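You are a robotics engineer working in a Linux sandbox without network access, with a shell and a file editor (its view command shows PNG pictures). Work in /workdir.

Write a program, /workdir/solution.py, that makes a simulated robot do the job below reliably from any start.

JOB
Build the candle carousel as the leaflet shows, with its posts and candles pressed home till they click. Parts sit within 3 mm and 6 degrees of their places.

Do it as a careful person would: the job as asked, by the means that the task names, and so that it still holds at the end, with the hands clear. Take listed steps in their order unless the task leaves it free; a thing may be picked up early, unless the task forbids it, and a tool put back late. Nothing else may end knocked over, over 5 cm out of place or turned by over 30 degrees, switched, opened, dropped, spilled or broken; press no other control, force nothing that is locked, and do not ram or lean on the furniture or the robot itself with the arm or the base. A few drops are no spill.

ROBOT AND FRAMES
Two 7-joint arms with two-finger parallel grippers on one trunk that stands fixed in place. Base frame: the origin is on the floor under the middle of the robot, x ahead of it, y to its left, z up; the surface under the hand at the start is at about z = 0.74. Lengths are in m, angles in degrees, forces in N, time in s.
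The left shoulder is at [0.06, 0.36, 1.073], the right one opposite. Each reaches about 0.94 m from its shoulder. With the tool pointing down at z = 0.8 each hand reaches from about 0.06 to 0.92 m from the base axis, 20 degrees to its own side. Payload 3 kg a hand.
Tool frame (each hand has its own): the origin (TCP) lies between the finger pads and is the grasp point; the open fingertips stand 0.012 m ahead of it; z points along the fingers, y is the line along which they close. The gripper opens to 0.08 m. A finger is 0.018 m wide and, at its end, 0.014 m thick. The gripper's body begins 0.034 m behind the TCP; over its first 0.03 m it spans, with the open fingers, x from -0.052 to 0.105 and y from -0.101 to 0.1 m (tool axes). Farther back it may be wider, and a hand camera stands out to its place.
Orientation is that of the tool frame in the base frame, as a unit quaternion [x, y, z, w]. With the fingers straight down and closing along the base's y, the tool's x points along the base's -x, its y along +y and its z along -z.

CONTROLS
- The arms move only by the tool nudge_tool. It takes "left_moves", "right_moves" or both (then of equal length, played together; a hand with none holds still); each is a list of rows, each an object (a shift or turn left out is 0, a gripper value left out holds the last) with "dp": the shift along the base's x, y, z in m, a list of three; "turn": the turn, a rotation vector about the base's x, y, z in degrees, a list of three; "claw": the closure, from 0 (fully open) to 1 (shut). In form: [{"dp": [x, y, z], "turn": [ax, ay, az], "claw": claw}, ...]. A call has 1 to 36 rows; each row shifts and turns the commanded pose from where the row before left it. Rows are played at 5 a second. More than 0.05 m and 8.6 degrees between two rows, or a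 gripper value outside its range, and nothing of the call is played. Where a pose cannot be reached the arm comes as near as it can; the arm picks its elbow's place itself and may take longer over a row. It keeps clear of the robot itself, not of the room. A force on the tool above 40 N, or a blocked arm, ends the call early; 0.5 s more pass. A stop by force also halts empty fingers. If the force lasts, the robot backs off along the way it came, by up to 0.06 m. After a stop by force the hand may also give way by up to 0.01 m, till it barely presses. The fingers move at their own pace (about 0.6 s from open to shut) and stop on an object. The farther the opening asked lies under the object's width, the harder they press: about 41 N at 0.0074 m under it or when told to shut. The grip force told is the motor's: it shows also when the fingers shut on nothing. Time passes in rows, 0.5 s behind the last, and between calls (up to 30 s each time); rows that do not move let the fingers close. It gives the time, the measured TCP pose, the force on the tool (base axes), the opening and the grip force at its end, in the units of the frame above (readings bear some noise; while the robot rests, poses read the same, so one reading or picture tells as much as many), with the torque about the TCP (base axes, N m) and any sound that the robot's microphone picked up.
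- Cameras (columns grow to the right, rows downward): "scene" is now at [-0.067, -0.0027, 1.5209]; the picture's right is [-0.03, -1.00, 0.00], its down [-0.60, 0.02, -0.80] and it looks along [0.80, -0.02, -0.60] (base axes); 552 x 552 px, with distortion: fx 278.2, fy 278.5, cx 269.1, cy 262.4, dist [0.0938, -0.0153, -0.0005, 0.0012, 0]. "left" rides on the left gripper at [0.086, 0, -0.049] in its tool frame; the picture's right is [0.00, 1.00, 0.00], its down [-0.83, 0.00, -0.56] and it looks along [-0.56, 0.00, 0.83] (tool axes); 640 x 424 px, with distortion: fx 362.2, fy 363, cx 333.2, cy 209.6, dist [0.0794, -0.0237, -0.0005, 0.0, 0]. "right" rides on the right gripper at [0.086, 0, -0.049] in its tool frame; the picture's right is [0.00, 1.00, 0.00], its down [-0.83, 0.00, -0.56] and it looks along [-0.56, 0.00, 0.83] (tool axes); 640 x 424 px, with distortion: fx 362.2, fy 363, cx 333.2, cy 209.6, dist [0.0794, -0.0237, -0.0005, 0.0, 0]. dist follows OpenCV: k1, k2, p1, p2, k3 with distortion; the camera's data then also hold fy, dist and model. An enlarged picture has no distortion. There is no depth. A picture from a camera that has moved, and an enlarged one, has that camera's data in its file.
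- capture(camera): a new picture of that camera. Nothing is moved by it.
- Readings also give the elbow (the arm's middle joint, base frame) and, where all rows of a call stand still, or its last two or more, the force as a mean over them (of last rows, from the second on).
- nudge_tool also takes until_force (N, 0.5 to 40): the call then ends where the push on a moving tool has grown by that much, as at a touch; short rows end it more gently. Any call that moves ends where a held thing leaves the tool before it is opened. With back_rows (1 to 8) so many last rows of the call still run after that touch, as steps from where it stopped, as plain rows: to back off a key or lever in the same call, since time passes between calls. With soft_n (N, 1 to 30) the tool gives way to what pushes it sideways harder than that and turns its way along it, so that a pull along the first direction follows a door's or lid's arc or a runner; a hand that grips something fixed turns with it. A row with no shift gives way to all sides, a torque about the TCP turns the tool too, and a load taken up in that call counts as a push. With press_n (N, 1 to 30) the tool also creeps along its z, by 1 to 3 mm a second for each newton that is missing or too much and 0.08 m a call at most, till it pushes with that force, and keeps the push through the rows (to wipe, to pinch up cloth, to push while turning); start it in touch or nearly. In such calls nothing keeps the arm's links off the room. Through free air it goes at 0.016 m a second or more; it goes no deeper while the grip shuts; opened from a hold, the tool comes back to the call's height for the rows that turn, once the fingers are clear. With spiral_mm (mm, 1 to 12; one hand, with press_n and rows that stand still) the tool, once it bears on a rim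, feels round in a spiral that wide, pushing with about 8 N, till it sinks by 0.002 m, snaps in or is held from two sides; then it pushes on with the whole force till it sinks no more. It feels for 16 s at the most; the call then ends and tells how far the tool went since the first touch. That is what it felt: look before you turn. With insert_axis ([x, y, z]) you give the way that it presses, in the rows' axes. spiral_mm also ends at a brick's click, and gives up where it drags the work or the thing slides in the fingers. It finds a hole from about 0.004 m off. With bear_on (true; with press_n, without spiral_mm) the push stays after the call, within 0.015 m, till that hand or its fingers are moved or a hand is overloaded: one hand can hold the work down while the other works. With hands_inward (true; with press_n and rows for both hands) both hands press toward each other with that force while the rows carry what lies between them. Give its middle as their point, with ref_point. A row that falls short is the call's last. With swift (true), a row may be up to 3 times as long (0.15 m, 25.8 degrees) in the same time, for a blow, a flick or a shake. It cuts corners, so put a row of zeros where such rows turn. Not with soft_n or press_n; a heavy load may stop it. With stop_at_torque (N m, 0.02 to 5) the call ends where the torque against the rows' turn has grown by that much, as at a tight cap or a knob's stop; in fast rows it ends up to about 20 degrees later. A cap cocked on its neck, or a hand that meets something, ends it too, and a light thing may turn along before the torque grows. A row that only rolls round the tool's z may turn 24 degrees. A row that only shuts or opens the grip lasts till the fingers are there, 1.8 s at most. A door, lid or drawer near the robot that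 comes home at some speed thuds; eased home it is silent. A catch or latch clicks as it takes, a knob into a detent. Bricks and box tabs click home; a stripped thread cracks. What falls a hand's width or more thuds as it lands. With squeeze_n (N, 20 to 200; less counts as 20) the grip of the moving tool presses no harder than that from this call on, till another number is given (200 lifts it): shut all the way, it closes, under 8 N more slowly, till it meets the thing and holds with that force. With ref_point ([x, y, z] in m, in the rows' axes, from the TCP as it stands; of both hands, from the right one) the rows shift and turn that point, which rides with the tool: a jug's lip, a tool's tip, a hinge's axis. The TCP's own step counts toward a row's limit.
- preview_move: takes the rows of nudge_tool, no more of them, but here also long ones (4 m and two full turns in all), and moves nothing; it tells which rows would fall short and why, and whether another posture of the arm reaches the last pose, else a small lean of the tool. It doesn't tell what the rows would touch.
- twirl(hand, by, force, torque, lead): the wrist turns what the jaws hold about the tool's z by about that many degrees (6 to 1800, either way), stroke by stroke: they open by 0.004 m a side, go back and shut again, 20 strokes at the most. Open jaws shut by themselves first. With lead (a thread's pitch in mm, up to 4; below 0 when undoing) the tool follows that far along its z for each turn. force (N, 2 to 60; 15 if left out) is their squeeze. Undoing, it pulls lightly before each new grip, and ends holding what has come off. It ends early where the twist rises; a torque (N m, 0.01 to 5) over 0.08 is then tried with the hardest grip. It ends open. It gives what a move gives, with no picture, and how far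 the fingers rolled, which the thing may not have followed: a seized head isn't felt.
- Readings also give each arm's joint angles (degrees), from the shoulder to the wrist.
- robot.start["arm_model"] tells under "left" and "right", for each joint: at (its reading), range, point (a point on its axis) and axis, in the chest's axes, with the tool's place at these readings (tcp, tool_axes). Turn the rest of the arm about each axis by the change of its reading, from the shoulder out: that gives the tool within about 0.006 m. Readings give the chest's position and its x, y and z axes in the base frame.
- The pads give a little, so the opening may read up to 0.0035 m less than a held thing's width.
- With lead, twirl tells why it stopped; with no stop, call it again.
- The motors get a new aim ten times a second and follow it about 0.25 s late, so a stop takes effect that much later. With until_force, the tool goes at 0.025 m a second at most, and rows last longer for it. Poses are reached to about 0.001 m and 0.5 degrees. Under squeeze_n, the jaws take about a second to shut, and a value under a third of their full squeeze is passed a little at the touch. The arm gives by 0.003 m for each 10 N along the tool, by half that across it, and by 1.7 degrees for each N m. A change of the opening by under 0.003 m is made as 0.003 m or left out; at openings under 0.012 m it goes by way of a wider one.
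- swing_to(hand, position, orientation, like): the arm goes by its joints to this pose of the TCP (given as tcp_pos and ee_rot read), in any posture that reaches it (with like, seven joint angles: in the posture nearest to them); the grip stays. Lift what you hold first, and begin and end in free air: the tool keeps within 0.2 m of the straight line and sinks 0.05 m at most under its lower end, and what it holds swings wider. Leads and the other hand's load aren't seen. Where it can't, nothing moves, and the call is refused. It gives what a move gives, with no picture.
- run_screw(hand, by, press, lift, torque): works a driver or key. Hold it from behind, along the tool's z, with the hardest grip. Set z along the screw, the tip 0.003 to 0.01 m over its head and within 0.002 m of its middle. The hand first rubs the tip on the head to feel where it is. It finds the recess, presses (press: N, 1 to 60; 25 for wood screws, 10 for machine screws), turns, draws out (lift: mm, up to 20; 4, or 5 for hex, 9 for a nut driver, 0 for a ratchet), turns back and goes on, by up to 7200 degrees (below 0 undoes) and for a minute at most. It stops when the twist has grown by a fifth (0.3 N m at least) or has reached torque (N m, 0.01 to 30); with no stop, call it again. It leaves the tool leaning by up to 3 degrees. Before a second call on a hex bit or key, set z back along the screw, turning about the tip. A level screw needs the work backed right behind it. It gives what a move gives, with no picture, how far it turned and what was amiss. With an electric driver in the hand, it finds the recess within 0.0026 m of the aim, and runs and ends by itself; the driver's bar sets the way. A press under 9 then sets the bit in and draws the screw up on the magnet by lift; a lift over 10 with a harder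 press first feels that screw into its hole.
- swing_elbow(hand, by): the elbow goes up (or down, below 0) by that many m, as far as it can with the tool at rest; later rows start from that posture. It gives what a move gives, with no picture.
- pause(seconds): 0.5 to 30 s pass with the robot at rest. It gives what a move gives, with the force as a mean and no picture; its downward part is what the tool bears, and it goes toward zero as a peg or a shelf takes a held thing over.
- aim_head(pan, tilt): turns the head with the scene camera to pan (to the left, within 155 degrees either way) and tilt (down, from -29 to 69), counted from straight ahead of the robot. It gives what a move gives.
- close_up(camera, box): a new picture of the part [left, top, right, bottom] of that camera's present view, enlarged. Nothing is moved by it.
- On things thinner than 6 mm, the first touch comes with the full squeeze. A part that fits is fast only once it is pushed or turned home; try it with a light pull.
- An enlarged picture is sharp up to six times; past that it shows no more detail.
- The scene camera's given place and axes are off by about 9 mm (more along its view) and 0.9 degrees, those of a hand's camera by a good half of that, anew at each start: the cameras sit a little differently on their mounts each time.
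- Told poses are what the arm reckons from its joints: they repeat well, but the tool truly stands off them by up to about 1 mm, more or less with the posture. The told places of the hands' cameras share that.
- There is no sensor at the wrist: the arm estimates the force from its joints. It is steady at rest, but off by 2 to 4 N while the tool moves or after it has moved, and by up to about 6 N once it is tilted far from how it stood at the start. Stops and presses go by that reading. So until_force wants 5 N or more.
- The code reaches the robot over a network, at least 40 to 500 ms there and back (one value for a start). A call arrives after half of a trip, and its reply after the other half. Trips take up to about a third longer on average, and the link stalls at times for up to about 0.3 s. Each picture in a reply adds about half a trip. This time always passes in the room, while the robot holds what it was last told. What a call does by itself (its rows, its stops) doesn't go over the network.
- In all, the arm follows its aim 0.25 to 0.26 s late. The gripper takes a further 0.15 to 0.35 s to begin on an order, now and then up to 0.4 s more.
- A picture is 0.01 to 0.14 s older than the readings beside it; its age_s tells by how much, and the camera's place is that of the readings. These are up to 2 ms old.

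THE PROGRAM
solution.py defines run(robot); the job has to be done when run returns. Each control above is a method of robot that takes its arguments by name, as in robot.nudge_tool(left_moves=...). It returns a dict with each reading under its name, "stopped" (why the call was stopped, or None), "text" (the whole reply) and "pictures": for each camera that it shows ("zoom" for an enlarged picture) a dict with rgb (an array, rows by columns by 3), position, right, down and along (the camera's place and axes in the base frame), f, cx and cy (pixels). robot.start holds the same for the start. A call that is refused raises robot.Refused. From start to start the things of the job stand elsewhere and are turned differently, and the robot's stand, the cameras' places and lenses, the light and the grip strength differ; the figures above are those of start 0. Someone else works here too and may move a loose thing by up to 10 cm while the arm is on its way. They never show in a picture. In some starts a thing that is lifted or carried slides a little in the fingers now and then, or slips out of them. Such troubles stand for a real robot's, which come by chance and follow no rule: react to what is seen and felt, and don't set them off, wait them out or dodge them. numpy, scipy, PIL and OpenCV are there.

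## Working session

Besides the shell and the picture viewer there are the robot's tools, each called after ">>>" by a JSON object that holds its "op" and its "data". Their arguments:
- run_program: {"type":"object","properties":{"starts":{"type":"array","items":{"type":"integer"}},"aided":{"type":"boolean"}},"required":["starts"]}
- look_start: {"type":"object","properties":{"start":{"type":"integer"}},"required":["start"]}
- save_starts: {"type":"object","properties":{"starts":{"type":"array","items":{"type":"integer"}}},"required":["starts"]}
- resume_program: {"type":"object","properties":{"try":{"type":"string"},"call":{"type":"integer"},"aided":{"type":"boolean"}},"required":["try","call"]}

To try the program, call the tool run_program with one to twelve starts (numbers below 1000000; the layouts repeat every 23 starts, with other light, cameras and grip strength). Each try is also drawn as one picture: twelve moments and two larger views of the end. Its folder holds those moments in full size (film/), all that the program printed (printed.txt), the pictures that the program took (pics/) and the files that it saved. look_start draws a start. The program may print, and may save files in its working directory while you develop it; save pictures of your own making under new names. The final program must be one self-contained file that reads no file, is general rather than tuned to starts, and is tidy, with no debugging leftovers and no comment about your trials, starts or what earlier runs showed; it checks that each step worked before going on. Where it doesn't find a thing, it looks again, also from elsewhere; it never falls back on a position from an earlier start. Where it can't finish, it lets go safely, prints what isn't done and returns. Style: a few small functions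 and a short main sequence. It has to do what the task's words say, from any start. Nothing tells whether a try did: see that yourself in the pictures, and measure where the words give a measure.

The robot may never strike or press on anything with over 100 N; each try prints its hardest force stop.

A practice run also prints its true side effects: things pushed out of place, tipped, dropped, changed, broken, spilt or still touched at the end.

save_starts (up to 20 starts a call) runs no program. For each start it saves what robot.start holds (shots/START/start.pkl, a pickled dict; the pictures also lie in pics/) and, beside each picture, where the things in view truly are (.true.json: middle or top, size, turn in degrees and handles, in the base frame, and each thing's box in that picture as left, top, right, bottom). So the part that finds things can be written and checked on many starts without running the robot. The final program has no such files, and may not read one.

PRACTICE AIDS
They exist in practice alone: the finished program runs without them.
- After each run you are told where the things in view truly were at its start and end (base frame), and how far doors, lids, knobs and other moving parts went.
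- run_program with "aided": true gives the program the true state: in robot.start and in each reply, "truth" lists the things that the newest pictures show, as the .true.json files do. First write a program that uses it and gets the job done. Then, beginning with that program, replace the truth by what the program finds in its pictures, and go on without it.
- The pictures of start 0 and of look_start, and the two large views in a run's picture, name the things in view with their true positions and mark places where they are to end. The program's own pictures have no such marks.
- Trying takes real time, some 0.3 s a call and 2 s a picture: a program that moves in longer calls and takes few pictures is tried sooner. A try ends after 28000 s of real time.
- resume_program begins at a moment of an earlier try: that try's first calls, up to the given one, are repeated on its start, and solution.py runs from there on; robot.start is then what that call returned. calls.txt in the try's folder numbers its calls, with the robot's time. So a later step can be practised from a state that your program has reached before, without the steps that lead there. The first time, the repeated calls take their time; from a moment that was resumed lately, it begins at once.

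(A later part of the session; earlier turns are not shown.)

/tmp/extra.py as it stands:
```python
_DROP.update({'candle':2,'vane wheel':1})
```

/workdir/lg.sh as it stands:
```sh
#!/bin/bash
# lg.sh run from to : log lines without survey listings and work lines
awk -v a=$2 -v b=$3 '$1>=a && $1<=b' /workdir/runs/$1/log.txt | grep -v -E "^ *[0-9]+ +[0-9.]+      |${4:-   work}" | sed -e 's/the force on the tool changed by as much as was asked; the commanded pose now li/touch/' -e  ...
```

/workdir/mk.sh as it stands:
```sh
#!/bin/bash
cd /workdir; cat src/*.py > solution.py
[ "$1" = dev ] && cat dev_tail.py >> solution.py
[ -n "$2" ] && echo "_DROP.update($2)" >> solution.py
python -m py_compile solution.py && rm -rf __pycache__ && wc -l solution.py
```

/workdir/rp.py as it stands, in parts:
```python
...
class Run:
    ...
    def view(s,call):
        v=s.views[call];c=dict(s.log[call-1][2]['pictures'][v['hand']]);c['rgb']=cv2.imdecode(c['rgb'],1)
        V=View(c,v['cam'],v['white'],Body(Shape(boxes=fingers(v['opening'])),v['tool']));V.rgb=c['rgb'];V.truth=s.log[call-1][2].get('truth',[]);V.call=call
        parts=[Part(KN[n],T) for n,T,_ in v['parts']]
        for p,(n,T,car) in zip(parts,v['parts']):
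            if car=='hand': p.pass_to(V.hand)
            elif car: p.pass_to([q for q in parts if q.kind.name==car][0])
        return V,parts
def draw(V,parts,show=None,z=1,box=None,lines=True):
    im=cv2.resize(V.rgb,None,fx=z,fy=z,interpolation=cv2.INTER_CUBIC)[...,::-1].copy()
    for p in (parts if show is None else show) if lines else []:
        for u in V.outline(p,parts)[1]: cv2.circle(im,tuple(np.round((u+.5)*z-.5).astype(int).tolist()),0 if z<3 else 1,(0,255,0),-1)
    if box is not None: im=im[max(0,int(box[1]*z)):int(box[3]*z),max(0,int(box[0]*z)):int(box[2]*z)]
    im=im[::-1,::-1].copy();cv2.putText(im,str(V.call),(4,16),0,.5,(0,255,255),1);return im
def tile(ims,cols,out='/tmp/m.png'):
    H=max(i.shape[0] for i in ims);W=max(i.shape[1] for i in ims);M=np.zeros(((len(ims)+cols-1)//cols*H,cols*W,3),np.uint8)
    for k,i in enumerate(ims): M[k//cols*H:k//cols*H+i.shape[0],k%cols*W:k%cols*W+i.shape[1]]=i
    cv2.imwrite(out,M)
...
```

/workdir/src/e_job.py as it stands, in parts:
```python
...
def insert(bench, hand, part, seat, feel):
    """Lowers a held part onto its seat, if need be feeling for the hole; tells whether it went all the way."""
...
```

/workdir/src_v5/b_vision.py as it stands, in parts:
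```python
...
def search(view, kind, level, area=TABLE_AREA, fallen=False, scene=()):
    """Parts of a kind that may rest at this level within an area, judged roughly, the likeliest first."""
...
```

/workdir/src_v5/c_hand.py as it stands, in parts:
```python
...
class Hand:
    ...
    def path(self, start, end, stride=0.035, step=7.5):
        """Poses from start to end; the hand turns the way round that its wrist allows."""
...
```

```bash
cd /workdir && ./lg.sh 033_start74 395 510 "   work|aligned" | head -50; python - <<'E'
import sys; sys.path.insert(0,'/workdir')
from rp import *
R=Run('033_start74')
for c in list(range(408,415))+list(range(446,452)):
    n,k,o=R.log[c-1]; rows=k.get('left_moves',[])
    print(c,n,len(rows),rows[:1],o.get('left_tcp_pos'),o.get('left_gripper_width'),o.get('left_grasp_force'),o.get('stopped'))
E
```

```text
 395 1130.2 -> row 8 (left hand): touch [] [0.6467, 0.1105, 0.8485] [-0.5, 1.1, 0.4] 0.0158
 395 1130.2 inserted True [-0.2 -0.7 1.4] lean 0.3 spin 0
 399 1133.8 -> ['heard: snap'] [0.6481, 0.1105, 0.8474] [-5.5, 2.1, 21.0] 0.0158
 400 1134.7 pressed True
 402 1136.8 DONE post left: 0
 403 1136.8 CHOOSE True left cross [641.3 395.4 746.1] lean 0.0 spin 49 | tool [641.3 395.4 770.1] lean 170.0 spin -26 | to [600.5 64.9 889.2] lean 170.0 spin -120 
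 409 1148.2 rest cross moved [0.2 0.8 0.1] lean 0.1 0.92 vs truth [-0.5 0.2 0.2]
 412 1153.7 fetched [641.6 396.2 746.2] lean 0.1 spin 49 vs truth [-0.5 0.2 0.2] w 27.0 local [-4.8 -0.6 23.7] lean 170.3 spin -75
 413 1155.3 -> row 5 (left hand): the held thing left the tool; the commanded pose is now the measured one [] [0.6414, 0.3975, 0.9223] [0.4, 0.4, -0.7] 0.0
 413 1155.3 TROUBLE in put the left hand was stopped on its way
 413 1155.3 TROUBLE in build_in the left hand was stopped on its way
 436 1185.2 figures 3 [ 0.4 0.3 23.9] lean 0.2 spin 79 ['0.77', '0.70', '0.78']
 436 1185.2 survey 4 views 4s
 436 1185.2 base at [599.2 64.5 740. ] lean 0.2 spin -0
 441 1197.9 CHOOSE True left cross [641.5 393.2 746.2] lean 0.0 spin 49 | tool [641.5 393.2 770.2] lean 170.0 spin -56 | to [599.4 64.8 889. ] lean 170.1 spin -60 
 446 1208.4 rest cross moved [ 0.2 0.6 -0.2] lean 0.1 0.91 vs truth [-0.3 0.8 0. ]
 449 1213.7 fetched [641.7 393.8 746. ] lean 0.1 spin 49 vs truth [-0.3 0.8 0. ] w 27.4 local [-3.6 -0.2 23. ] lean 170.0 spin -105
 450 1215.2 -> row 4 (left hand): the held thing left the tool; the commanded pose is now the measured one [] [0.6419, 0.3931, 0.9031] [0.2, 1.6, 0.1] 0.0
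 450 1215.2 TROUBLE in put the left hand was stopped on its way
 450 1215.2 TROUBLE in build_in the left hand was stopped on its way
 473 1244.6 figures 3 [ 0.5 0.4 23.9] lean 0.3 spin 80 ['0.78', '0.70', '0.72']
 497 1286.4 figures 3 [-0.2 0.2 23.8] lean 0.5 spin 79 ['0.78', '0.57', '0.59']
 497 1286.4 survey 8 views 6s
 497 1286.4 base at [600.4 64.3 740. ] lean 0.0 spin -0
 502 1297.5 CHOOSE True left cross [640.8 393.6 746.1] lean 0.0 spin 49 | tool [640.8 393.6 770.1] lean 170.0 spin 4 | to [600.4 64.3 889. ] lean 170.0 spin -90 
 507 1308.1 rest cross moved [-0. 0.5 0.2] lean 0.1 0.88 vs truth [-0.2 0.1 0.3]
 510 1313.3 fetched [640.8 394.1 746.3] lean 0.1 spin 49 vs truth [-0.2 0.1 0.3] w 27.0 local [-4.1 -0.4 23.8] lean 170.3 spin -44
408 nudge_tool 2 [{}] [0.6413, 0.3958, 0.8303] 0.04 0.1 None
409 capture 0 [] None None None None
410 nudge_tool 1 [{'dp': [0.00024184593413401068, 0.00043787200050554587, -0.010053934839708734], 'turn': [-0.12505982098249918, -0.010459210263483534, -0.22019706814677475]}] [0.6414, 0.3953, 0.8201] 0.04 0.2 None
411 nudge_tool 2 [{'dp': [7.092296706701084e-05, 0.00046893600025277316, -0.02492696741985445], 'turn': [-0.07529934020793301, -0.06092275437978499, -0.11118512783682284]}] [0.6411, 0.3973, 0.7703] 0.04 0.0 None
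412 nudge_tool 1 [{'claw': 1.0}] [0.6411, 0.3971, 0.7704] 0.027 33.9 None
413 nudge_tool 5 [{'dp': [0.0, 0.0, 0.034858292728447315], 'turn': [0.0, 0.0, 0.0]}] [0.6414, 0.3975, 0.9223] 0.0 26.5 stopped in row 5 (left hand): the held thing left the tool; the commanded pose is now the measured one
414 nudge_tool 1 [{'claw': 0.5}] [0.6415, 0.3973, 0.9223] 0.04 0.1 None
446 capture 0 [] None None None None
447 nudge_tool 1 [{'dp': [-0.00018025067577687182, 0.001522381445804577, -0.010186432869514372], 'turn': [-0.05179834566843332, 0.21181790342887896, 0.05620731759411305]}] [0.6416, 0.3946, 0.8202] 0.04 0.0 None
448 nudge_tool 2 [{'dp': [5.9874662111658594e-05, -0.0003888092770977236, -0.02509321643475726], 'turn': [-0.02587325585607801, 0.10591528276481309, 0.028103684181205464]}] [0.6421, 0.3935, 0.7695] 0.04 0.0 None
449 nudge_tool 1 [{'claw': 1.0}] [0.6421, 0.3936, 0.7693] 0.0274 33.8 None
450 nudge_tool 5 [{'dp': [0.0, 0.0, 0.03492383416123934], 'turn': [0.0, 0.0, 0.0]}] [0.6419, 0.3931, 0.9031] 0.0 26.2 stopped in row 4 (left hand): the held thing left the tool; the commanded pose is now the measured one
451 nudge_tool 1 [{'claw': 0.5}] [0.6422, 0.393, 0.9032] 0.04 0.1 None
```

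```bash
cd /workdir && cat > /tmp/sl.py <<'E'
import glob,re,collections,os
n=collections.Counter();f=collections.defaultdict(list)
for d in sorted(glob.glob('/workdir/runs/0[23]*')):
    if not os.path.exists(d+'/log.txt'): continue
    kind=None;t0=0;held=False
    for l in open(d+'/log.txt'):
        m=re.search(r'(CHOOSE|DETOUR) True \w+ (vane wheel|\w+)',l)
        if m: kind=m[2]
        if 'fetched' in l and kind: n[kind]+=1;t0=float(l.split()[1]);c0=int(l.split()[0]);held=True
        if 'DROPPING' in l: held=False
        if held and ('left the tool' in l or 'slipped out' in l):
            f[kind].append('%s:+%d/%.1fs'%(os.path.basename(d).replace('_start','/'),int(l.split()[0])-c0,float(l.split()[1])-t0));held=False
for k in n: print(k,n[k],len(f[k]),' '.join(f[k]))
E
python /tmp/sl.py
```

```text
post 121 4 028/47:+2/4.3s 029/52:+2/3.6s 031/74:+2/5.3s 031/74:+1/1.9s
cross 31 2 033/74:+1/1.6s 033/74:+1/1.5s
spindle 29 1 029/53:+1/1.3s
candle 117 4 028/29:+1/1.3s 029/53:+1/1.4s 029/53:+1/1.3s 029/53:+1/1.3s
vane wheel 30 1 031/73:+1/1.4s
turntable 28 1 028/28:+1/1.8s
fir 59 0 
snowman 37 3 029/53:+2/6.3s 029/57:+2/4.5s 031/74:+2/5.6s
```

```bash
cd /workdir && python mkres.py 031_start74 1240
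```

```text
1495 solution.py
```

>>> {"op": "resume_program", "data": {"try": "031_start74", "call": 1240, "aided": true}}

```text
start 74: the program ran to its end; ended at 3794 s after 609 calls; force stops 0; side effects: none; picture: runs/034_start74/film.png
truly, at the start (base frame, m): carousel base middle [0.67, 0.065, 0.758], turned -90.0 degrees; carousel turntable middle [0.627, 0.252, 0.761], turned -86.0 degrees; wooden snowman middle [0.558, 0.394, 0.773], turned -90.0 degrees; wooden fir middle [0.725, 0.444, 0.773], turned 88.0 degrees; wooden fir middle [0.523, 0.303, 0.773], turned -86.0 degrees; top cross middle [0.642, 0.396, 0.758], turned -86.0 degrees; brass spindle middle [0.541, 0.23, 0.821], turned -86.0 degrees; vane wheel middle [0.673, -0.175, 0.769], turned 78.0 degrees; turned post middle [0.764, 0.434, 0.804], turned -86.0 degrees; turned post middle [0.769, 0.375, 0.804], turned -86.0 degrees; turned post middle [0.773, 0.315, 0.804], turned -86.0 degrees; turned post middle [0.777, 0.255, 0.804], turned -86.0 degrees; slim candle middle [0.501, -0.137, 0.781], turned -85.0 degrees; slim candle middle [0.506, -0.197, 0.781], turned -85.0 degrees; slim candle middle [0.512, -0.256, 0.781], turned -85.0 degrees; slim candle middle [0.518, -0.316, 0.781], turned -85.0 degrees
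truly, at the end (base frame, m): carousel base middle [0.596, 0.059, 0.758], turned -90.0 degrees; carousel turntable middle [0.597, 0.059, 0.78], turned -135.0 degrees; wooden snowman middle [0.65, 0.132, 0.771], turned -55.0 degrees; wooden fir middle [0.552, 0.092, 0.77], turned 143.0 degrees; wooden fir middle [0.653, 0.092, 0.77], turned 80.0 degrees; top cross middle [0.64, 0.394, 0.758], turned -86.0 degrees; brass spindle middle [0.539, 0.229, 0.821], turned -86.0 degrees; vane wheel middle [0.673, -0.175, 0.769], turned 78.0 degrees; turned post middle [0.51, 0.086, 0.772], turned -133.0 degrees; turned post middle [0.633, 0.08, 0.775], turned 37.0 degrees; turned post middle [0.895, 0.279, 0.75], turned 18.0 degrees; turned post middle [0.784, 0.234, 0.804], turned -89.0 degrees; slim candle middle [0.501, -0.137, 0.781], turned -85.0 degrees; slim candle middle [0.506, -0.197, 0.781], turned -85.0 degrees; slim candle middle [0.512, -0.256, 0.781], turned -85.0 degrees; slim candle middle [0.518, -0.316, 0.781], turned -85.0 degrees
Setback: no hand can bring a fir to its seat.
Setback: no hand can bring a fir to its seat.
Setback: no hand can bring a fir to its seat.
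Setback: no hand can bring a fir to its seat.
Setback: no hand can bring a fir to its seat.
Setback: no hand can bring a fir to its seat.
Setback: no hand can bring a fir to its seat.
Setback: no hand can bring a fir to its seat.
Setback: no hand can bring a fir to its seat.
Setback: no hand can bring a fir to its seat.
Setback: no hand can bring a fir to its seat.
Setback: no hand can bring a fir to its seat.
Setback: no hand can bring a fir to its seat.
undone ['fir', 'snowman', 'post', 'cross', 'spindle', 'candle', 'vane wheel']
```

```bash
cd /workdir; python ev.py 034_start74 | head -20; ./lg.sh 034_start74 0 100 | head -30; python - <<'E'
import sys; sys.path.insert(0,'/workdir')
from rp import *
R=Run('034_start74')
for t in R.start.get('truth',[]): print(t['name'],t['centre'],t['tilt'])
tile([draw(*R.view(k)) for k in list(R.views)[:4]],2)
E
```

```text
== 034_start74
2 ** MOVED turned post [0. 0. 0.] now [510. 86. 772.] tilt 102
2 ** MOVED turned post [0. 0. 0.] now [633. 80. 775.] tilt 90
2 ** MOVED turned post [0. 0. 0.] now [895. 279. 750.] tilt 90
2 ** MOVED wooden fir [0. 0. 0.] now [552. 92. 770.] tilt 100
2 ** MOVED wooden fir [0. 0. 0.] now [653. 92. 770.] tilt 100
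2 ** MOVED wooden snowman [0. 0. 0.] now [650. 132. 771.] tilt 97
25 TROUBLE in locate_work the base is not where it was
49 TROUBLE in locate_work the base is not where it was
73 TROUBLE in locate_work the base is not where it was
97 TROUBLE in locate_work the base is not where it was
121 TROUBLE in locate_work the base is not where it was
145 TROUBLE in locate_work the base is not where it was
171 TROUBLE in locate_work the base is not where it was
195 TROUBLE in locate_work the base is not where it was
219 TROUBLE in locate_work the base is not where it was
243 TROUBLE in locate_work the base is not where it was
267 TROUBLE in locate_work the base is not where it was
291 TROUBLE in locate_work the base is not where it was
317 TROUBLE in locate_work the base is not where it was
 25 2348.2 TROUBLE in locate_work the base is not where it was
 25 2348.2 TROUBLE in locate_work the base is not where it was
 25 2348.2 figures 0 [ 0.4 -0.7 25.5] lean 7.5 spin 77 []
 25 2348.2 survey 4 views 120s
 25 2348.2 base at [595.7 63.8 740.3] lean 0.1 spin 2
 25 2348.2 TROUBLE in plan_move no hand can bring a fir to its seat
 25 2348.2 TROUBLE in build_in no hand can bring a fir to its seat
 49 2410.5 TROUBLE in locate_work the base is not where it was
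 49 2410.5 TROUBLE in locate_work the base is not where it was
 49 2410.5 figures 0 [ 0.3 -0.7 25.5] lean 7.2 spin 74 []
 49 2410.5 survey 4 views 16s
 49 2410.5 base at [595.7 63.8 740.3] lean 0.1 spin 2
 49 2410.5 TROUBLE in plan_move no hand can bring a fir to its seat
 49 2410.5 TROUBLE in build_in no hand can bring a fir to its seat
 73 2476.9 TROUBLE in locate_work the base is not where it was
 73 2476.9 TROUBLE in locate_work the base is not where it was
 73 2476.9 figures 0 [ 0.2 -0.8 25.4] lean 8.1 spin 70 []
 97 2528.1 TROUBLE in locate_work the base is not where it was
 97 2528.1 TROUBLE in locate_work the base is not where it was
 97 2528.1 figures 0 [ 0.2 -0.9 25.4] lean 8.2 spin 68 []
 97 2528.1 survey 8 views 31s
 97 2528.1 base at [595.7 63.8 740.3] lean 0.1 spin 2
 97 2528.1 TROUBLE in plan_move no hand can bring a fir to its seat
 97 2528.1 TROUBLE in build_in no hand can bring a fir to its seat
carousel base [0.596, 0.059, 0.758] 0
carousel turntable [0.597, 0.059, 0.78] 5
wooden snowman [0.65, 0.132, 0.771] 97
wooden fir [0.552, 0.092, 0.77] 100
wooden fir [0.653, 0.092, 0.77] 100
top cross [0.64, 0.394, 0.758] 0
brass spindle [0.539, 0.229, 0.821] 5
vane wheel [0.673, -0.175, 0.769] 0
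turned post [0.51, 0.086, 0.772] 102
turned post [0.633, 0.08, 0.775] 90
turned post [0.895, 0.279, 0.75] 90
turned post [0.784, 0.234, 0.804] 0
slim candle [0.501, -0.137, 0.781] 0
slim candle [0.506, -0.197, 0.781] 0
slim candle [0.512, -0.256, 0.781] 0
slim candle [0.518, -0.316, 0.781] 0
```

View /tmp/m.png

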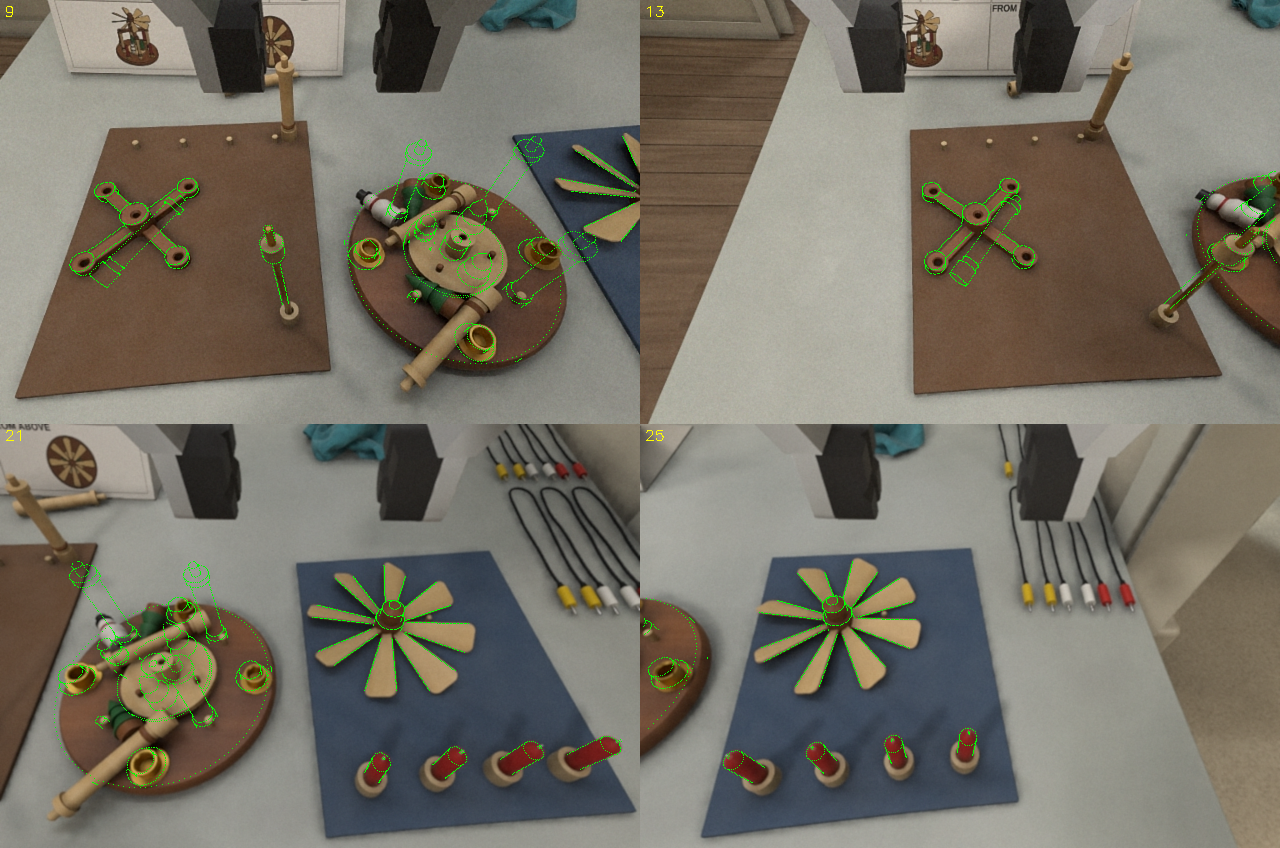

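```bash
cd /workdir && ./mk.sh dev
```

```text
1495 solution.py
```

>>> {"op": "run_program", "data": {"starts": [92,93,94,95,96,97,98,99,100,101,102,103], "aided": true}}

```text
start 92: the program ran to its end; ended at 849 s after 522 calls; force stops 0; side effects: none; picture: runs/035_start92/film.png
truly, at the start (base frame, m): carousel base middle [0.657, 0.024, 0.758], turned 178.0 degrees; carousel turntable middle [0.665, 0.208, 0.761], turned -90.0 degrees; wooden snowman middle [0.565, 0.39, 0.773], turned -90.0 degrees; wooden fir middle [0.755, 0.207, 0.773], turned 174.0 degrees; wooden fir middle [0.599, 0.311, 0.773], turned 51.0 degrees; top cross middle [0.69, 0.35, 0.758], turned -90.0 degrees; brass spindle middle [0.578, 0.192, 0.821], turned -90.0 degrees; vane wheel middle [0.763, -0.315, 0.769], turned 12.0 degrees; turned post middle [0.815, 0.38, 0.804], turned -90.0 degrees; turned post middle [0.815, 0.32, 0.804], turned -90.0 degrees; turned post middle [0.815, 0.26, 0.804], turned -90.0 degrees; turned post middle [0.815, 0.2, 0.804], turned -90.0 degrees; slim candle middle [0.565, -0.17, 0.781], turned -90.0 degrees; slim candle middle [0.565, -0.23, 0.781], turned -90.0 degrees; slim candle middle [0.565, -0.29, 0.781], turned -90.0 degrees; slim candle middle [0.565, -0.35, 0.781], turned -90.0 degrees
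truly, at the end (base frame, m): carousel base middle [0.61, 0.025, 0.758], turned 177.0 degrees; carousel turntable middle [0.611, 0.026, 0.779], turned -32.0 degrees; wooden snowman middle [0.595, 0.0, 0.797], turned 148.0 degrees; wooden fir middle [0.596, 0.053, 0.797], turned 81.0 degrees; wooden fir middle [0.641, 0.025, 0.797], turned 95.0 degrees; top cross middle [0.611, 0.026, 0.877], turned -93.0 degrees; vane wheel middle [0.609, 0.025, 0.931], turned 72.0 degrees; turned post middle [0.566, 0.074, 0.819], turned -46.0 degrees; turned post middle [0.561, -0.019, 0.819], turned -167.0 degrees; turned post middle [0.659, 0.07, 0.819], turned 161.0 degrees; slim candle middle [0.696, 0.021, 0.798], turned -169.0 degrees; slim candle middle [0.614, 0.111, 0.798], turned -137.0 degrees; slim candle middle [0.606, -0.06, 0.798], turned -125.0 degrees; slim candle middle [0.524, 0.03, 0.798], turned 146.0 degrees
The carousel is built.

start 93: the program ran to its end; ended at 1231 s after 602 calls; force stops 0; side effects: none; picture: runs/035_start93/film.png
truly, at the start (base frame, m): carousel base middle [0.77, 0.015, 0.758], turned -90.0 degrees; carousel turntable middle [0.733, 0.202, 0.761], turned -7.0 degrees; wooden snowman middle [0.705, 0.286, 0.773], turned -149.0 degrees; wooden fir middle [0.811, 0.331, 0.773], turned -89.0 degrees; wooden fir middle [0.825, 0.388, 0.773], turned 71.0 degrees; top cross middle [0.721, 0.384, 0.758], turned 93.0 degrees; brass spindle middle [0.628, 0.192, 0.821], turned -90.0 degrees; vane wheel middle [0.783, -0.233, 0.769], turned -61.0 degrees; turned post middle [0.865, 0.38, 0.804], turned -90.0 degrees; turned post middle [0.865, 0.32, 0.804], turned -90.0 degrees; turned post middle [0.865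, 0.26, 0.804], turned -90.0 degrees; turned post middle [0.865, 0.2, 0.804], turned -90.0 degrees; slim candle middle [0.615, -0.17, 0.781], turned -90.0 degrees; slim candle middle [0.615, -0.23, 0.781], turned -90.0 degrees; slim candle middle [0.615, -0.29, 0.781], turned -90.0 degrees; slim candle middle [0.615, -0.35, 0.781], turned -90.0 degrees
truly, at the end (base frame, m): carousel base middle [0.662, 0.015, 0.758], turned -90.0 degrees; carousel turntable middle [0.662, 0.015, 0.779], turned -73.0 degrees; wooden snowman middle [0.67, 0.045, 0.797], turned -177.0 degrees; wooden fir middle [0.685, -0.006, 0.797], turned -118.0 degrees; wooden fir middle [0.633, 0.006, 0.797], turned -34.0 degrees; top cross middle [0.662, 0.015, 0.877], turned 90.0 degrees; brass spindle middle [0.662, 0.015, 0.851], turned -106.0 degrees; vane wheel middle [0.662, 0.014, 0.931], turned -74.0 degrees; turned post middle [0.616, -0.032, 0.819], turned -161.0 degrees; turned post middle [0.709, -0.032, 0.819], turned -162.0 degrees; turned post middle [0.615, 0.061, 0.819], turned -132.0 degrees; turned post middle [0.709, 0.061, 0.819], turned 177.0 degrees; slim candle middle [0.748, 0.015, 0.798], turned 32.0 degrees; slim candle middle [0.662, 0.101, 0.798], turned -124.0 degrees; slim candle middle [0.662, -0.071, 0.798], turned -101.0 degrees; slim candle middle [0.576, 0.015, 0.798], turned 166.0 degrees
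Setback: the right hand was stopped on its way.
The carousel is built.

start 94: the program ran to its end; ended at 905 s after 534 calls; force stops 0; side effects: none; picture: runs/035_start94/film.png
truly, at the start (base frame, m): carousel base middle [0.72, -0.035, 0.758], turned -90.0 degrees; carousel turntable middle [0.679, 0.157, 0.761], turned 36.0 degrees; wooden snowman middle [0.599, 0.34, 0.773], turned -114.0 degrees; wooden fir middle [0.578, 0.278, 0.773], turned 1.0 degrees; wooden fir middle [0.585, 0.179, 0.773], turned 90.0 degrees; top cross middle [0.703, 0.325, 0.758], turned 9.0 degrees; brass spindle middle [0.578, 0.142, 0.821], turned -90.0 degrees; vane wheel middle [0.736, -0.283, 0.769], turned -167.0 degrees; turned post middle [0.815, 0.33, 0.804], turned -90.0 degrees; turned post middle [0.815, 0.27, 0.804], turned -90.0 degrees; turned post middle [0.815, 0.21, 0.804], turned -90.0 degrees; turned post middle [0.815, 0.15, 0.804], turned -90.0 degrees; slim candle middle [0.557, -0.218, 0.781], turned -91.0 degrees; slim candle middle [0.555, -0.278, 0.781], turned -91.0 degrees; slim candle middle [0.554, -0.338, 0.781], turned -91.0 degrees; slim candle middle [0.553, -0.398, 0.781], turned -91.0 degrees
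truly, at the end (base frame, m): carousel base middle [0.613, -0.035, 0.758], turned -90.0 degrees; carousel turntable middle [0.613, -0.035, 0.779], turned 75.0 degrees; wooden snowman middle [0.605, -0.005, 0.797], turned -158.0 degrees; wooden fir middle [0.643, -0.043, 0.797], turned 105.0 degrees; wooden fir middle [0.591, -0.057, 0.797], turned -89.0 degrees; top cross middle [0.613, -0.035, 0.877], turned 0.0 degrees; brass spindle middle [0.614, -0.035, 0.851], turned -105.0 degrees; vane wheel middle [0.614, -0.035, 0.931], turned -150.0 degrees; turned post middle [0.66, -0.081, 0.819], turned -90.0 degrees; turned post middle [0.566, -0.081, 0.819], turned 180.0 degrees; turned post middle [0.566, 0.012, 0.819], turned 165.0 degrees; turned post middle [0.66, 0.012, 0.819], turned 164.0 degrees; slim candle middle [0.613, 0.051, 0.798], turned -124.0 degrees; slim candle middle [0.613, -0.121, 0.798], turned -124.0 degrees; slim candle middle [0.699, -0.035, 0.798], turned -33.0 degrees; slim candle middle [0.527, -0.035, 0.798], turned 165.0 degrees
The carousel is built.

start 95: the program ran to its end; ended at 1093 s after 535 calls; force stops 0; side effects: none; picture: runs/035_start95/film.png
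truly, at the start (base frame, m): carousel base middle [0.659, -0.042, 0.758], turned -90.0 degrees; carousel turntable middle [0.615, 0.158, 0.761], turned -90.0 degrees; wooden snowman middle [0.71, 0.344, 0.773], turned 167.0 degrees; wooden fir middle [0.515, 0.278, 0.773], turned -90.0 degrees; wooden fir middle [0.527, 0.193, 0.773], turned 109.0 degrees; top cross middle [0.615, 0.316, 0.758], turned 79.0 degrees; brass spindle middle [0.528, 0.142, 0.821], turned -90.0 degrees; vane wheel middle [0.705, -0.284, 0.769], turned -170.0 degrees; turned post middle [0.765, 0.33, 0.804], turned -90.0 degrees; turned post middle [0.765, 0.27, 0.804], turned -90.0 degrees; turned post middle [0.765, 0.21, 0.804], turned -90.0 degrees; turned post middle [0.765, 0.15, 0.804], turned -90.0 degrees; slim candle middle [0.508, -0.212, 0.781], turned -91.0 degrees; slim candle middle [0.506, -0.272, 0.781], turned -91.0 degrees; slim candle middle [0.505, -0.332, 0.781], turned -91.0 degrees; slim candle middle [0.503, -0.392, 0.781], turned -91.0 degrees
truly, at the end (base frame, m): carousel base middle [0.6, -0.037, 0.758], turned -91.0 degrees; carousel turntable middle [0.601, -0.037, 0.779], turned -44.0 degrees; wooden snowman middle [0.592, -0.008, 0.797], turned 137.0 degrees; wooden fir middle [0.631, -0.045, 0.797], turned -77.0 degrees; wooden fir middle [0.579, -0.06, 0.797], turned 110.0 degrees; top cross middle [0.601, -0.037, 0.877], turned -1.0 degrees; brass spindle middle [0.601, -0.037, 0.851], turned -121.0 degrees; vane wheel middle [0.6, -0.036, 0.931], turned -167.0 degrees; turned post middle [0.646, -0.085, 0.819], turned -136.0 degrees; turned post middle [0.553, -0.083, 0.819], turned -166.0 degrees; turned post middle [0.648, 0.008, 0.819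], turned -125.0 degrees; turned post middle [0.555, 0.01, 0.819], turned -93.0 degrees; slim candle middle [0.514, -0.036, 0.798], turned -3.0 degrees; slim candle middle [0.602, 0.049, 0.798], turned -125.0 degrees; slim candle middle [0.599, -0.123, 0.798], turned -105.0 degrees; slim candle middle [0.686, -0.039, 0.798], turned -35.0 degrees
The carousel is built.

start 96: the program ran to its end; ended at 930 s after 517 calls; force stops 0; side effects: none; picture: runs/035_start96/film.png
truly, at the start (base frame, m): carousel base middle [0.69, 0.114, 0.758], turned -89.0 degrees; carousel turntable middle [0.696, 0.298, 0.761], turned -20.0 degrees; wooden snowman middle [0.534, 0.487, 0.773], turned -89.0 degrees; wooden fir middle [0.555, 0.444, 0.773], turned -126.0 degrees; wooden fir middle [0.551, 0.385, 0.773], turned 88.0 degrees; top cross middle [0.66, 0.449, 0.758], turned -89.0 degrees; brass spindle middle [0.549, 0.289, 0.821], turned -89.0 degrees; vane wheel middle [0.688, -0.204, 0.769], turned 86.0 degrees; turned post middle [0.784, 0.48, 0.804], turned -89.0 degrees; turned post middle [0.785, 0.42, 0.804], turned -89.0 degrees; turned post middle [0.786, 0.36, 0.804], turned -89.0 degrees; turned post middle [0.786, 0.3, 0.804], turned -89.0 degrees; slim candle middle [0.495, -0.07, 0.781], turned -87.0 degrees; slim candle middle [0.498, -0.13, 0.781], turned -87.0 degrees; slim candle middle [0.501, -0.19, 0.781], turned -87.0 degrees; slim candle middle [0.503, -0.25, 0.781], turned -87.0 degrees
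truly, at the end (base frame, m): carousel base middle [0.598, 0.114, 0.758], turned -89.0 degrees; carousel turntable middle [0.598, 0.114, 0.779], turned -44.0 degrees; wooden snowman middle [0.59, 0.144, 0.797], turned -178.0 degrees; wooden fir middle [0.628, 0.106, 0.797], turned -112.0 degrees; wooden fir middle [0.577, 0.092, 0.797], turned 74.0 degrees; top cross middle [0.599, 0.114, 0.877], turned -89.0 degrees; brass spindle middle [0.599, 0.114, 0.851], turned -89.0 degrees; vane wheel middle [0.598, 0.114, 0.931], turned 121.0 degrees; turned post middle [0.551, 0.16, 0.819], turned -130.0 degrees; turned post middle [0.552, 0.067, 0.819], turned -148.0 degrees; turned post middle [0.645, 0.068, 0.819], turned -103.0 degrees; turned post middle [0.644, 0.161, 0.819], turned -89.0 degrees; slim candle middle [0.684, 0.115, 0.798], turned -131.0 degrees; slim candle middle [0.512, 0.113, 0.798], turned 139.0 degrees; slim candle middle [0.597, 0.2, 0.798], turned -73.0 degrees; slim candle middle [0.599, 0.028, 0.798], turned -132.0 degrees
The carousel is built.

start 97: the program ran to its end; ended at 874 s after 511 calls; force stops 0; side effects: none; picture: runs/035_start97/film.png
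truly, at the start (base frame, m): carousel base middle [0.67, 0.065, 0.758], turned -90.0 degrees; carousel turntable middle [0.627, 0.252, 0.761], turned -86.0 degrees; wooden snowman middle [0.558, 0.394, 0.773], turned -90.0 degrees; wooden fir middle [0.725, 0.443, 0.773], turned 88.0 degrees; wooden fir middle [0.523, 0.303, 0.773], turned -86.0 degrees; top cross middle [0.642, 0.395, 0.758], turned -86.0 degrees; brass spindle middle [0.541, 0.23, 0.821], turned -86.0 degrees; vane wheel middle [0.673, -0.175, 0.769], turned 78.0 degrees; turned post middle [0.765, 0.434, 0.804], turned -86.0 degrees; turned post middle [0.769, 0.374, 0.804], turned -86.0 degrees; turned post middle [0.773, 0.315, 0.804], turned -86.0 degrees; turned post middle [0.777, 0.255, 0.804], turned -86.0 degrees; slim candle middle [0.501, -0.137, 0.781], turned -85.0 degrees; slim candle middle [0.506, -0.197, 0.781], turned -85.0 degrees; slim candle middle [0.512, -0.256, 0.781], turned -85.0 degrees; slim candle middle [0.517, -0.316, 0.781], turned -85.0 degrees
truly, at the end (base frame, m): carousel base middle [0.601, 0.064, 0.758], turned -90.0 degrees; carousel turntable middle [0.6, 0.063, 0.779], turned -77.0 degrees; wooden snowman middle [0.61, 0.092, 0.797], turned 165.0 degrees; wooden fir middle [0.571, 0.057, 0.797], turned -18.0 degrees; wooden fir middle [0.621, 0.04, 0.797], turned 168.0 degrees; top cross middle [0.601, 0.063, 0.877], turned -90.0 degrees; vane wheel middle [0.6, 0.064, 0.931], turned 105.0 degrees; turned post middle [0.647, 0.017, 0.819], turned -116.0 degrees; turned post middle [0.554, 0.017, 0.819], turned -100.0 degrees; turned post middle [0.554, 0.111, 0.819], turned -71.0 degrees; turned post middle [0.648, 0.11, 0.819], turned -147.0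 degrees; slim candle middle [0.515, 0.064, 0.798], turned 145.0 degrees; slim candle middle [0.687, 0.063, 0.798], turned -160.0 degrees; slim candle middle [0.601, 0.15, 0.798], turned -115.0 degrees; slim candle middle [0.6, -0.022, 0.798], turned -115.0 degrees
The carousel is built.

start 98: the program ran to its end; ended at 903 s after 547 calls; force stops 0; side effects: none; picture: runs/035_start98/film.png
truly, at the start (base frame, m): carousel base middle [0.737, -0.002, 0.758], turned -86.0 degrees; carousel turntable middle [0.724, 0.2, 0.761], turned -86.0 degrees; wooden snowman middle [0.638, 0.357, 0.773], turned -46.0 degrees; wooden fir middle [0.615, 0.313, 0.773], turned -86.0 degrees; wooden fir middle [0.803, 0.195, 0.773], turned 84.0 degrees; top cross middle [0.75, 0.362, 0.758], turned -133.0 degrees; brass spindle middle [0.638, 0.178, 0.821], turned -86.0 degrees; vane wheel middle [0.73, -0.267, 0.769], turned -87.0 degrees; turned post middle [0.861, 0.383, 0.804], turned -86.0 degrees; turned post middle [0.865, 0.323, 0.804], turned -86.0 degrees; turned post middle [0.87, 0.263, 0.804], turned -86.0 degrees; turned post middle [0.874, 0.203, 0.804], turned -86.0 degrees; slim candle middle [0.591, -0.185, 0.781], turned -89.0 degrees; slim candle middle [0.592, -0.245, 0.781], turned -89.0 degrees; slim candle middle [0.592, -0.305, 0.781], turned -89.0 degrees; slim candle middle [0.593, -0.365, 0.781], turned -89.0 degrees
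truly, at the end (base frame, m): carousel base middle [0.661, -0.001, 0.758], turned -86.0 degrees; carousel turntable middle [0.661, -0.001, 0.779], turned -42.0 degrees; wooden snowman middle [0.641, -0.024, 0.797], turned -132.0 degrees; wooden fir middle [0.692, -0.007, 0.797], turned 23.0 degrees; wooden fir middle [0.651, 0.028, 0.797], turned -17.0 degrees; top cross middle [0.661, -0.001, 0.877], turned -176.0 degrees; brass spindle middle [0.661, -0.001, 0.851], turned -70.0 degrees; vane wheel middle [0.66, -0.001, 0.931], turned -26.0 degrees; turned post middle [0.618, -0.051, 0.819], turned -158.0 degrees; turned post middle [0.711, -0.045, 0.819], turned -157.0 degrees; turned post middle [0.611, 0.042, 0.819], turned 173.0 degrees; turned post middle [0.705, 0.048, 0.819], turned -173.0 degrees; slim candle middle [0.747, 0.004, 0.798], turned 38.0 degrees; slim candle middle [0.655, 0.084, 0.798], turned -118.0 degrees; slim candle middle [0.667, -0.087, 0.798], turned -119.0 degrees; slim candle middle [0.575, -0.007, 0.798], turned 172.0 degrees
The carousel is built.

start 99: the program ran to its end; ended at 1093 s after 627 calls; force stops 0; side effects: none; picture: runs/035_start99/film.png
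truly, at the start (base frame, m): carousel base middle [0.709, 0.001, 0.758], turned -80.0 degrees; carousel turntable middle [0.663, 0.232, 0.761], turned -169.0 degrees; wooden snowman middle [0.567, 0.395, 0.773], turned -144.0 degrees; wooden fir middle [0.536, 0.337, 0.773], turned -90.0 degrees; wooden fir middle [0.536, 0.275, 0.773], turned -90.0 degrees; top cross middle [0.661, 0.359, 0.758], turned -90.0 degrees; brass spindle middle [0.549, 0.201, 0.821], turned -90.0 degrees; vane wheel middle [0.639, -0.306, 0.769], turned -98.0 degrees; turned post middle [0.786, 0.39, 0.804], turned -90.0 degrees; turned post middle [0.786, 0.33, 0.804], turned -90.0 degrees; turned post middle [0.786, 0.27, 0.804], turned -90.0 degrees; turned post middle [0.787, 0.21, 0.804], turned -90.0 degrees; slim candle middle [0.503, -0.195, 0.781], turned -90.0 degrees; slim candle middle [0.503, -0.255, 0.781], turned -90.0 degrees; slim candle middle [0.503, -0.315, 0.781], turned -90.0 degrees; slim candle middle [0.502, -0.375, 0.781], turned -90.0 degrees
truly, at the end (base frame, m): carousel base middle [0.601, -0.004, 0.758], turned -83.0 degrees; carousel turntable middle [0.6, -0.004, 0.779], turned 156.0 degrees; wooden snowman middle [0.613, 0.024, 0.797], turned 103.0 degrees; wooden fir middle [0.619, -0.03, 0.797], turned -175.0 degrees; wooden fir middle [0.57, -0.007, 0.797], turned -143.0 degrees; top cross middle [0.601, -0.005, 0.877], turned -174.0 degrees; vane wheel middle [0.601, -0.004, 0.931], turned -83.0 degrees; turned post middle [0.653, -0.045, 0.819], turned -83.0 degrees; turned post middle [0.56, -0.056, 0.819], turned -98.0 degrees; turned post middle [0.549, 0.037, 0.819], turned -113.0 degrees; turned post middle [0.642, 0.047, 0.819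], turned -171.0 degrees; slim candle middle [0.515, -0.014, 0.798], turned 51.0 degrees; slim candle middle [0.686, 0.006, 0.798], turned 154.0 degrees; slim candle middle [0.591, 0.081, 0.798], turned -95.0 degrees; slim candle middle [0.611, -0.09, 0.798], turned -97.0 degrees
Setback: the turntable slipped out.
Setback: the cross is not where it was.
Setback: the left hand was stopped on its way.
The carousel is built.

start 100: the program ran to its end; ended at 912 s after 568 calls; force stops 0; side effects: none; picture: runs/035_start100/film.png
truly, at the start (base frame, m): carousel base middle [0.782, 0.058, 0.758], turned -90.0 degrees; carousel turntable middle [0.712, 0.24, 0.761], turned 96.0 degrees; wooden snowman middle [0.657, 0.364, 0.773], turned -113.0 degrees; wooden fir middle [0.806, 0.275, 0.773], turned -26.0 degrees; wooden fir middle [0.798, 0.222, 0.773], turned 12.0 degrees; top cross middle [0.751, 0.367, 0.758], turned -89.0 degrees; brass spindle middle [0.633, 0.229, 0.821], turned -86.0 degrees; vane wheel middle [0.811, -0.201, 0.769], turned 59.0 degrees; turned post middle [0.857, 0.432, 0.804], turned -86.0 degrees; turned post middle [0.861, 0.372, 0.804], turned -86.0 degrees; turned post middle [0.865, 0.312, 0.804], turned -86.0 degrees; turned post middle [0.869, 0.253, 0.804], turned -86.0 degrees; slim candle middle [0.605, -0.126, 0.781], turned -89.0 degrees; slim candle middle [0.607, -0.186, 0.781], turned -89.0 degrees; slim candle middle [0.608, -0.246, 0.781], turned -89.0 degrees; slim candle middle [0.61, -0.306, 0.781], turned -89.0 degrees
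truly, at the end (base frame, m): carousel base middle [0.66, 0.057, 0.758], turned -89.0 degrees; carousel turntable middle [0.66, 0.057, 0.779], turned 153.0 degrees; wooden snowman middle [0.674, 0.084, 0.797], turned 175.0 degrees; wooden fir middle [0.676, 0.031, 0.797], turned -116.0 degrees; wooden fir middle [0.629, 0.056, 0.797], turned -15.0 degrees; top cross middle [0.66, 0.056, 0.877], turned -89.0 degrees; vane wheel middle [0.66, 0.056, 0.931], turned 91.0 degrees; turned post middle [0.614, 0.009, 0.819], turned -161.0 degrees; turned post middle [0.708, 0.011, 0.819], turned -100.0 degrees; turned post middle [0.613, 0.103, 0.819], turned -175.0 degrees; turned post middle [0.706, 0.104, 0.819], turned -176.0 degrees; slim candle middle [0.746, 0.058, 0.798], turned 170.0 degrees; slim candle middle [0.659, 0.143, 0.798], turned -132.0 degrees; slim candle middle [0.661, -0.029, 0.798], turned -119.0 degrees; slim candle middle [0.574, 0.056, 0.798], turned 170.0 degrees
Setback: the base is not where it was.
The carousel is built.

start 101: the program ran to its end; ended at 827 s after 511 calls; force stops 0; side effects: none; picture: runs/035_start101/film.png
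truly, at the start (base frame, m): carousel base middle [0.703, 0.112, 0.758], turned -94.0 degrees; carousel turntable middle [0.665, 0.308, 0.761], turned -90.0 degrees; wooden snowman middle [0.565, 0.49, 0.773], turned -90.0 degrees; wooden fir middle [0.565, 0.428, 0.773], turned -90.0 degrees; wooden fir middle [0.586, 0.361, 0.773], turned 147.0 degrees; top cross middle [0.713, 0.443, 0.758], turned 17.0 degrees; brass spindle middle [0.578, 0.292, 0.821], turned -90.0 degrees; vane wheel middle [0.751, -0.196, 0.77], turned -157.0 degrees; turned post middle [0.815, 0.48, 0.804], turned -90.0 degrees; turned post middle [0.815, 0.42, 0.804], turned -90.0 degrees; turned post middle [0.815, 0.36, 0.804], turned -90.0 degrees; turned post middle [0.815, 0.3, 0.804], turned -90.0 degrees; slim candle middle [0.565, -0.07, 0.781], turned -90.0 degrees; slim candle middle [0.565, -0.13, 0.781], turned -90.0 degrees; slim candle middle [0.565, -0.19, 0.781], turned -90.0 degrees; slim candle middle [0.565, -0.25, 0.781], turned -90.0 degrees
truly, at the end (base frame, m): carousel base middle [0.612, 0.115, 0.758], turned -92.0 degrees; carousel turntable middle [0.612, 0.115, 0.779], turned -17.0 degrees; wooden snowman middle [0.603, 0.085, 0.797], turned 162.0 degrees; wooden fir middle [0.642, 0.122, 0.797], turned -31.0 degrees; wooden fir middle [0.591, 0.137, 0.797], turned 55.0 degrees; top cross middle [0.612, 0.115, 0.877], turned -2.0 degrees; vane wheel middle [0.612, 0.114, 0.931], turned -168.0 degrees; turned post middle [0.567, 0.163, 0.819], turned 147.0 degrees; turned post middle [0.66, 0.16, 0.819], turned -61.0 degrees; turned post middle [0.563, 0.07, 0.819], turned -153.0 degrees; turned post middle [0.657, 0.066, 0.819], turned 179.0 degrees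; slim candle middle [0.698, 0.111, 0.798], turned -149.0 degrees; slim candle middle [0.615, 0.201, 0.798], turned -81.0 degrees; slim candle middle [0.608, 0.029, 0.798], turned -137.0 degrees; slim candle middle [0.526, 0.118, 0.798], turned 146.0 degrees
The carousel is built.

start 102: the program ran to its end; ended at 818 s after 527 calls; force stops 0; side effects: none; picture: runs/035_start102/film.png
truly, at the start (base frame, m): carousel base middle [0.68, 0.059, 0.758], turned -92.0 degrees; carousel turntable middle [0.653, 0.253, 0.761], turned 102.0 degrees; wooden snowman middle [0.553, 0.423, 0.773], turned -55.0 degrees; wooden fir middle [0.538, 0.378, 0.773], turned -89.0 degrees; wooden fir middle [0.562, 0.32, 0.773], turned -63.0 degrees; top cross middle [0.663, 0.402, 0.758], turned -89.0 degrees; brass spindle middle [0.554, 0.242, 0.821], turned -89.0 degrees; vane wheel middle [0.644, -0.227, 0.769], turned -95.0 degrees; turned post middle [0.787, 0.435, 0.804], turned -89.0 degrees; turned post middle [0.788, 0.375, 0.804], turned -89.0 degrees; turned post middle [0.789, 0.315, 0.804], turned -89.0 degrees; turned post middle [0.791, 0.255, 0.804], turned -89.0 degrees; slim candle middle [0.514, -0.118, 0.781], turned -92.0 degrees; slim candle middle [0.513, -0.178, 0.781], turned -92.0 degrees; slim candle middle [0.511, -0.238, 0.781], turned -92.0 degrees; slim candle middle [0.509, -0.298, 0.781], turned -92.0 degrees
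truly, at the end (base frame, m): carousel base middle [0.6, 0.061, 0.758], turned -91.0 degrees; carousel turntable middle [0.6, 0.06, 0.779], turned 75.0 degrees; wooden snowman middle [0.578, 0.039, 0.797], turned 178.0 degrees; wooden fir middle [0.629, 0.052, 0.797], turned -164.0 degrees; wooden fir middle [0.592, 0.09, 0.797], turned -49.0 degrees; top cross middle [0.6, 0.06, 0.877], turned -91.0 degrees; brass spindle middle [0.6, 0.061, 0.851], turned -90.0 degrees; vane wheel middle [0.601, 0.06, 0.931], turned -61.0 degrees; turned post middle [0.645, 0.013, 0.819], turned -135.0 degrees; turned post middle [0.552, 0.015, 0.819], turned -165.0 degrees; turned post middle [0.554, 0.108, 0.819], turned -75.0 degrees; turned post middle [0.647, 0.106, 0.819], turned -76.0 degrees; slim candle middle [0.686, 0.059, 0.798], turned -138.0 degrees; slim candle middle [0.514, 0.062, 0.798], turned 132.0 degrees; slim candle middle [0.601, 0.147, 0.798], turned -125.0 degrees; slim candle middle [0.598, -0.025, 0.798], turned -138.0 degrees
The carousel is built.

start 103: the program ran to its end; ended at 851 s after 545 calls; force stops 0; side effects: none; picture: runs/035_start103/film.png
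truly, at the start (base frame, m): carousel base middle [0.723, 0.034, 0.758], turned -89.0 degrees; carousel turntable middle [0.733, 0.211, 0.761], turned 172.0 degrees; wooden snowman middle [0.651, 0.377, 0.773], turned 172.0 degrees; wooden fir middle [0.82, 0.185, 0.773], turned 94.0 degrees; wooden fir middle [0.67, 0.304, 0.773], turned 126.0 degrees; top cross middle [0.767, 0.37, 0.758], turned -93.0 degrees; brass spindle middle [0.628, 0.192, 0.821], turned -90.0 degrees; vane wheel middle [0.752, -0.2, 0.769], turned -1.0 degrees; turned post middle [0.865, 0.38, 0.804], turned -90.0 degrees; turned post middle [0.865, 0.32, 0.804], turned -90.0 degrees; turned post middle [0.865, 0.26, 0.804], turned -90.0 degrees; turned post middle [0.865, 0.2, 0.804], turned -90.0 degrees; slim candle middle [0.603, -0.148, 0.781], turned -89.0 degrees; slim candle middle [0.604, -0.208, 0.781], turned -89.0 degrees; slim candle middle [0.605, -0.268, 0.781], turned -89.0 degrees; slim candle middle [0.606, -0.328, 0.781], turned -89.0 degrees
truly, at the end (base frame, m): carousel base middle [0.661, 0.031, 0.758], turned -88.0 degrees; carousel turntable middle [0.661, 0.03, 0.779], turned -149.0 degrees; wooden snowman middle [0.645, 0.057, 0.797], turned 158.0 degrees; wooden fir middle [0.646, 0.003, 0.797], turned 155.0 degrees; wooden fir middle [0.692, 0.031, 0.797], turned -126.0 degrees; top cross middle [0.661, 0.03, 0.877], turned -88.0 degrees; vane wheel middle [0.661, 0.03, 0.931], turned 49.0 degrees; turned post middle [0.613, 0.076, 0.819], turned -130.0 degrees; turned post middle [0.616, -0.017, 0.819], turned -176.0 degrees; turned post middle [0.709, -0.015, 0.819], turned -160.0 degrees; turned post middle [0.706, 0.079, 0.819], turned 178.0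 degrees; slim candle middle [0.747, 0.033, 0.798], turned 170.0 degrees; slim candle middle [0.658, 0.117, 0.798], turned -100.0 degrees; slim candle middle [0.664, -0.055, 0.798], turned -119.0 degrees; slim candle middle [0.575, 0.028, 0.798], turned 169.0 degrees
The carousel is built.
```

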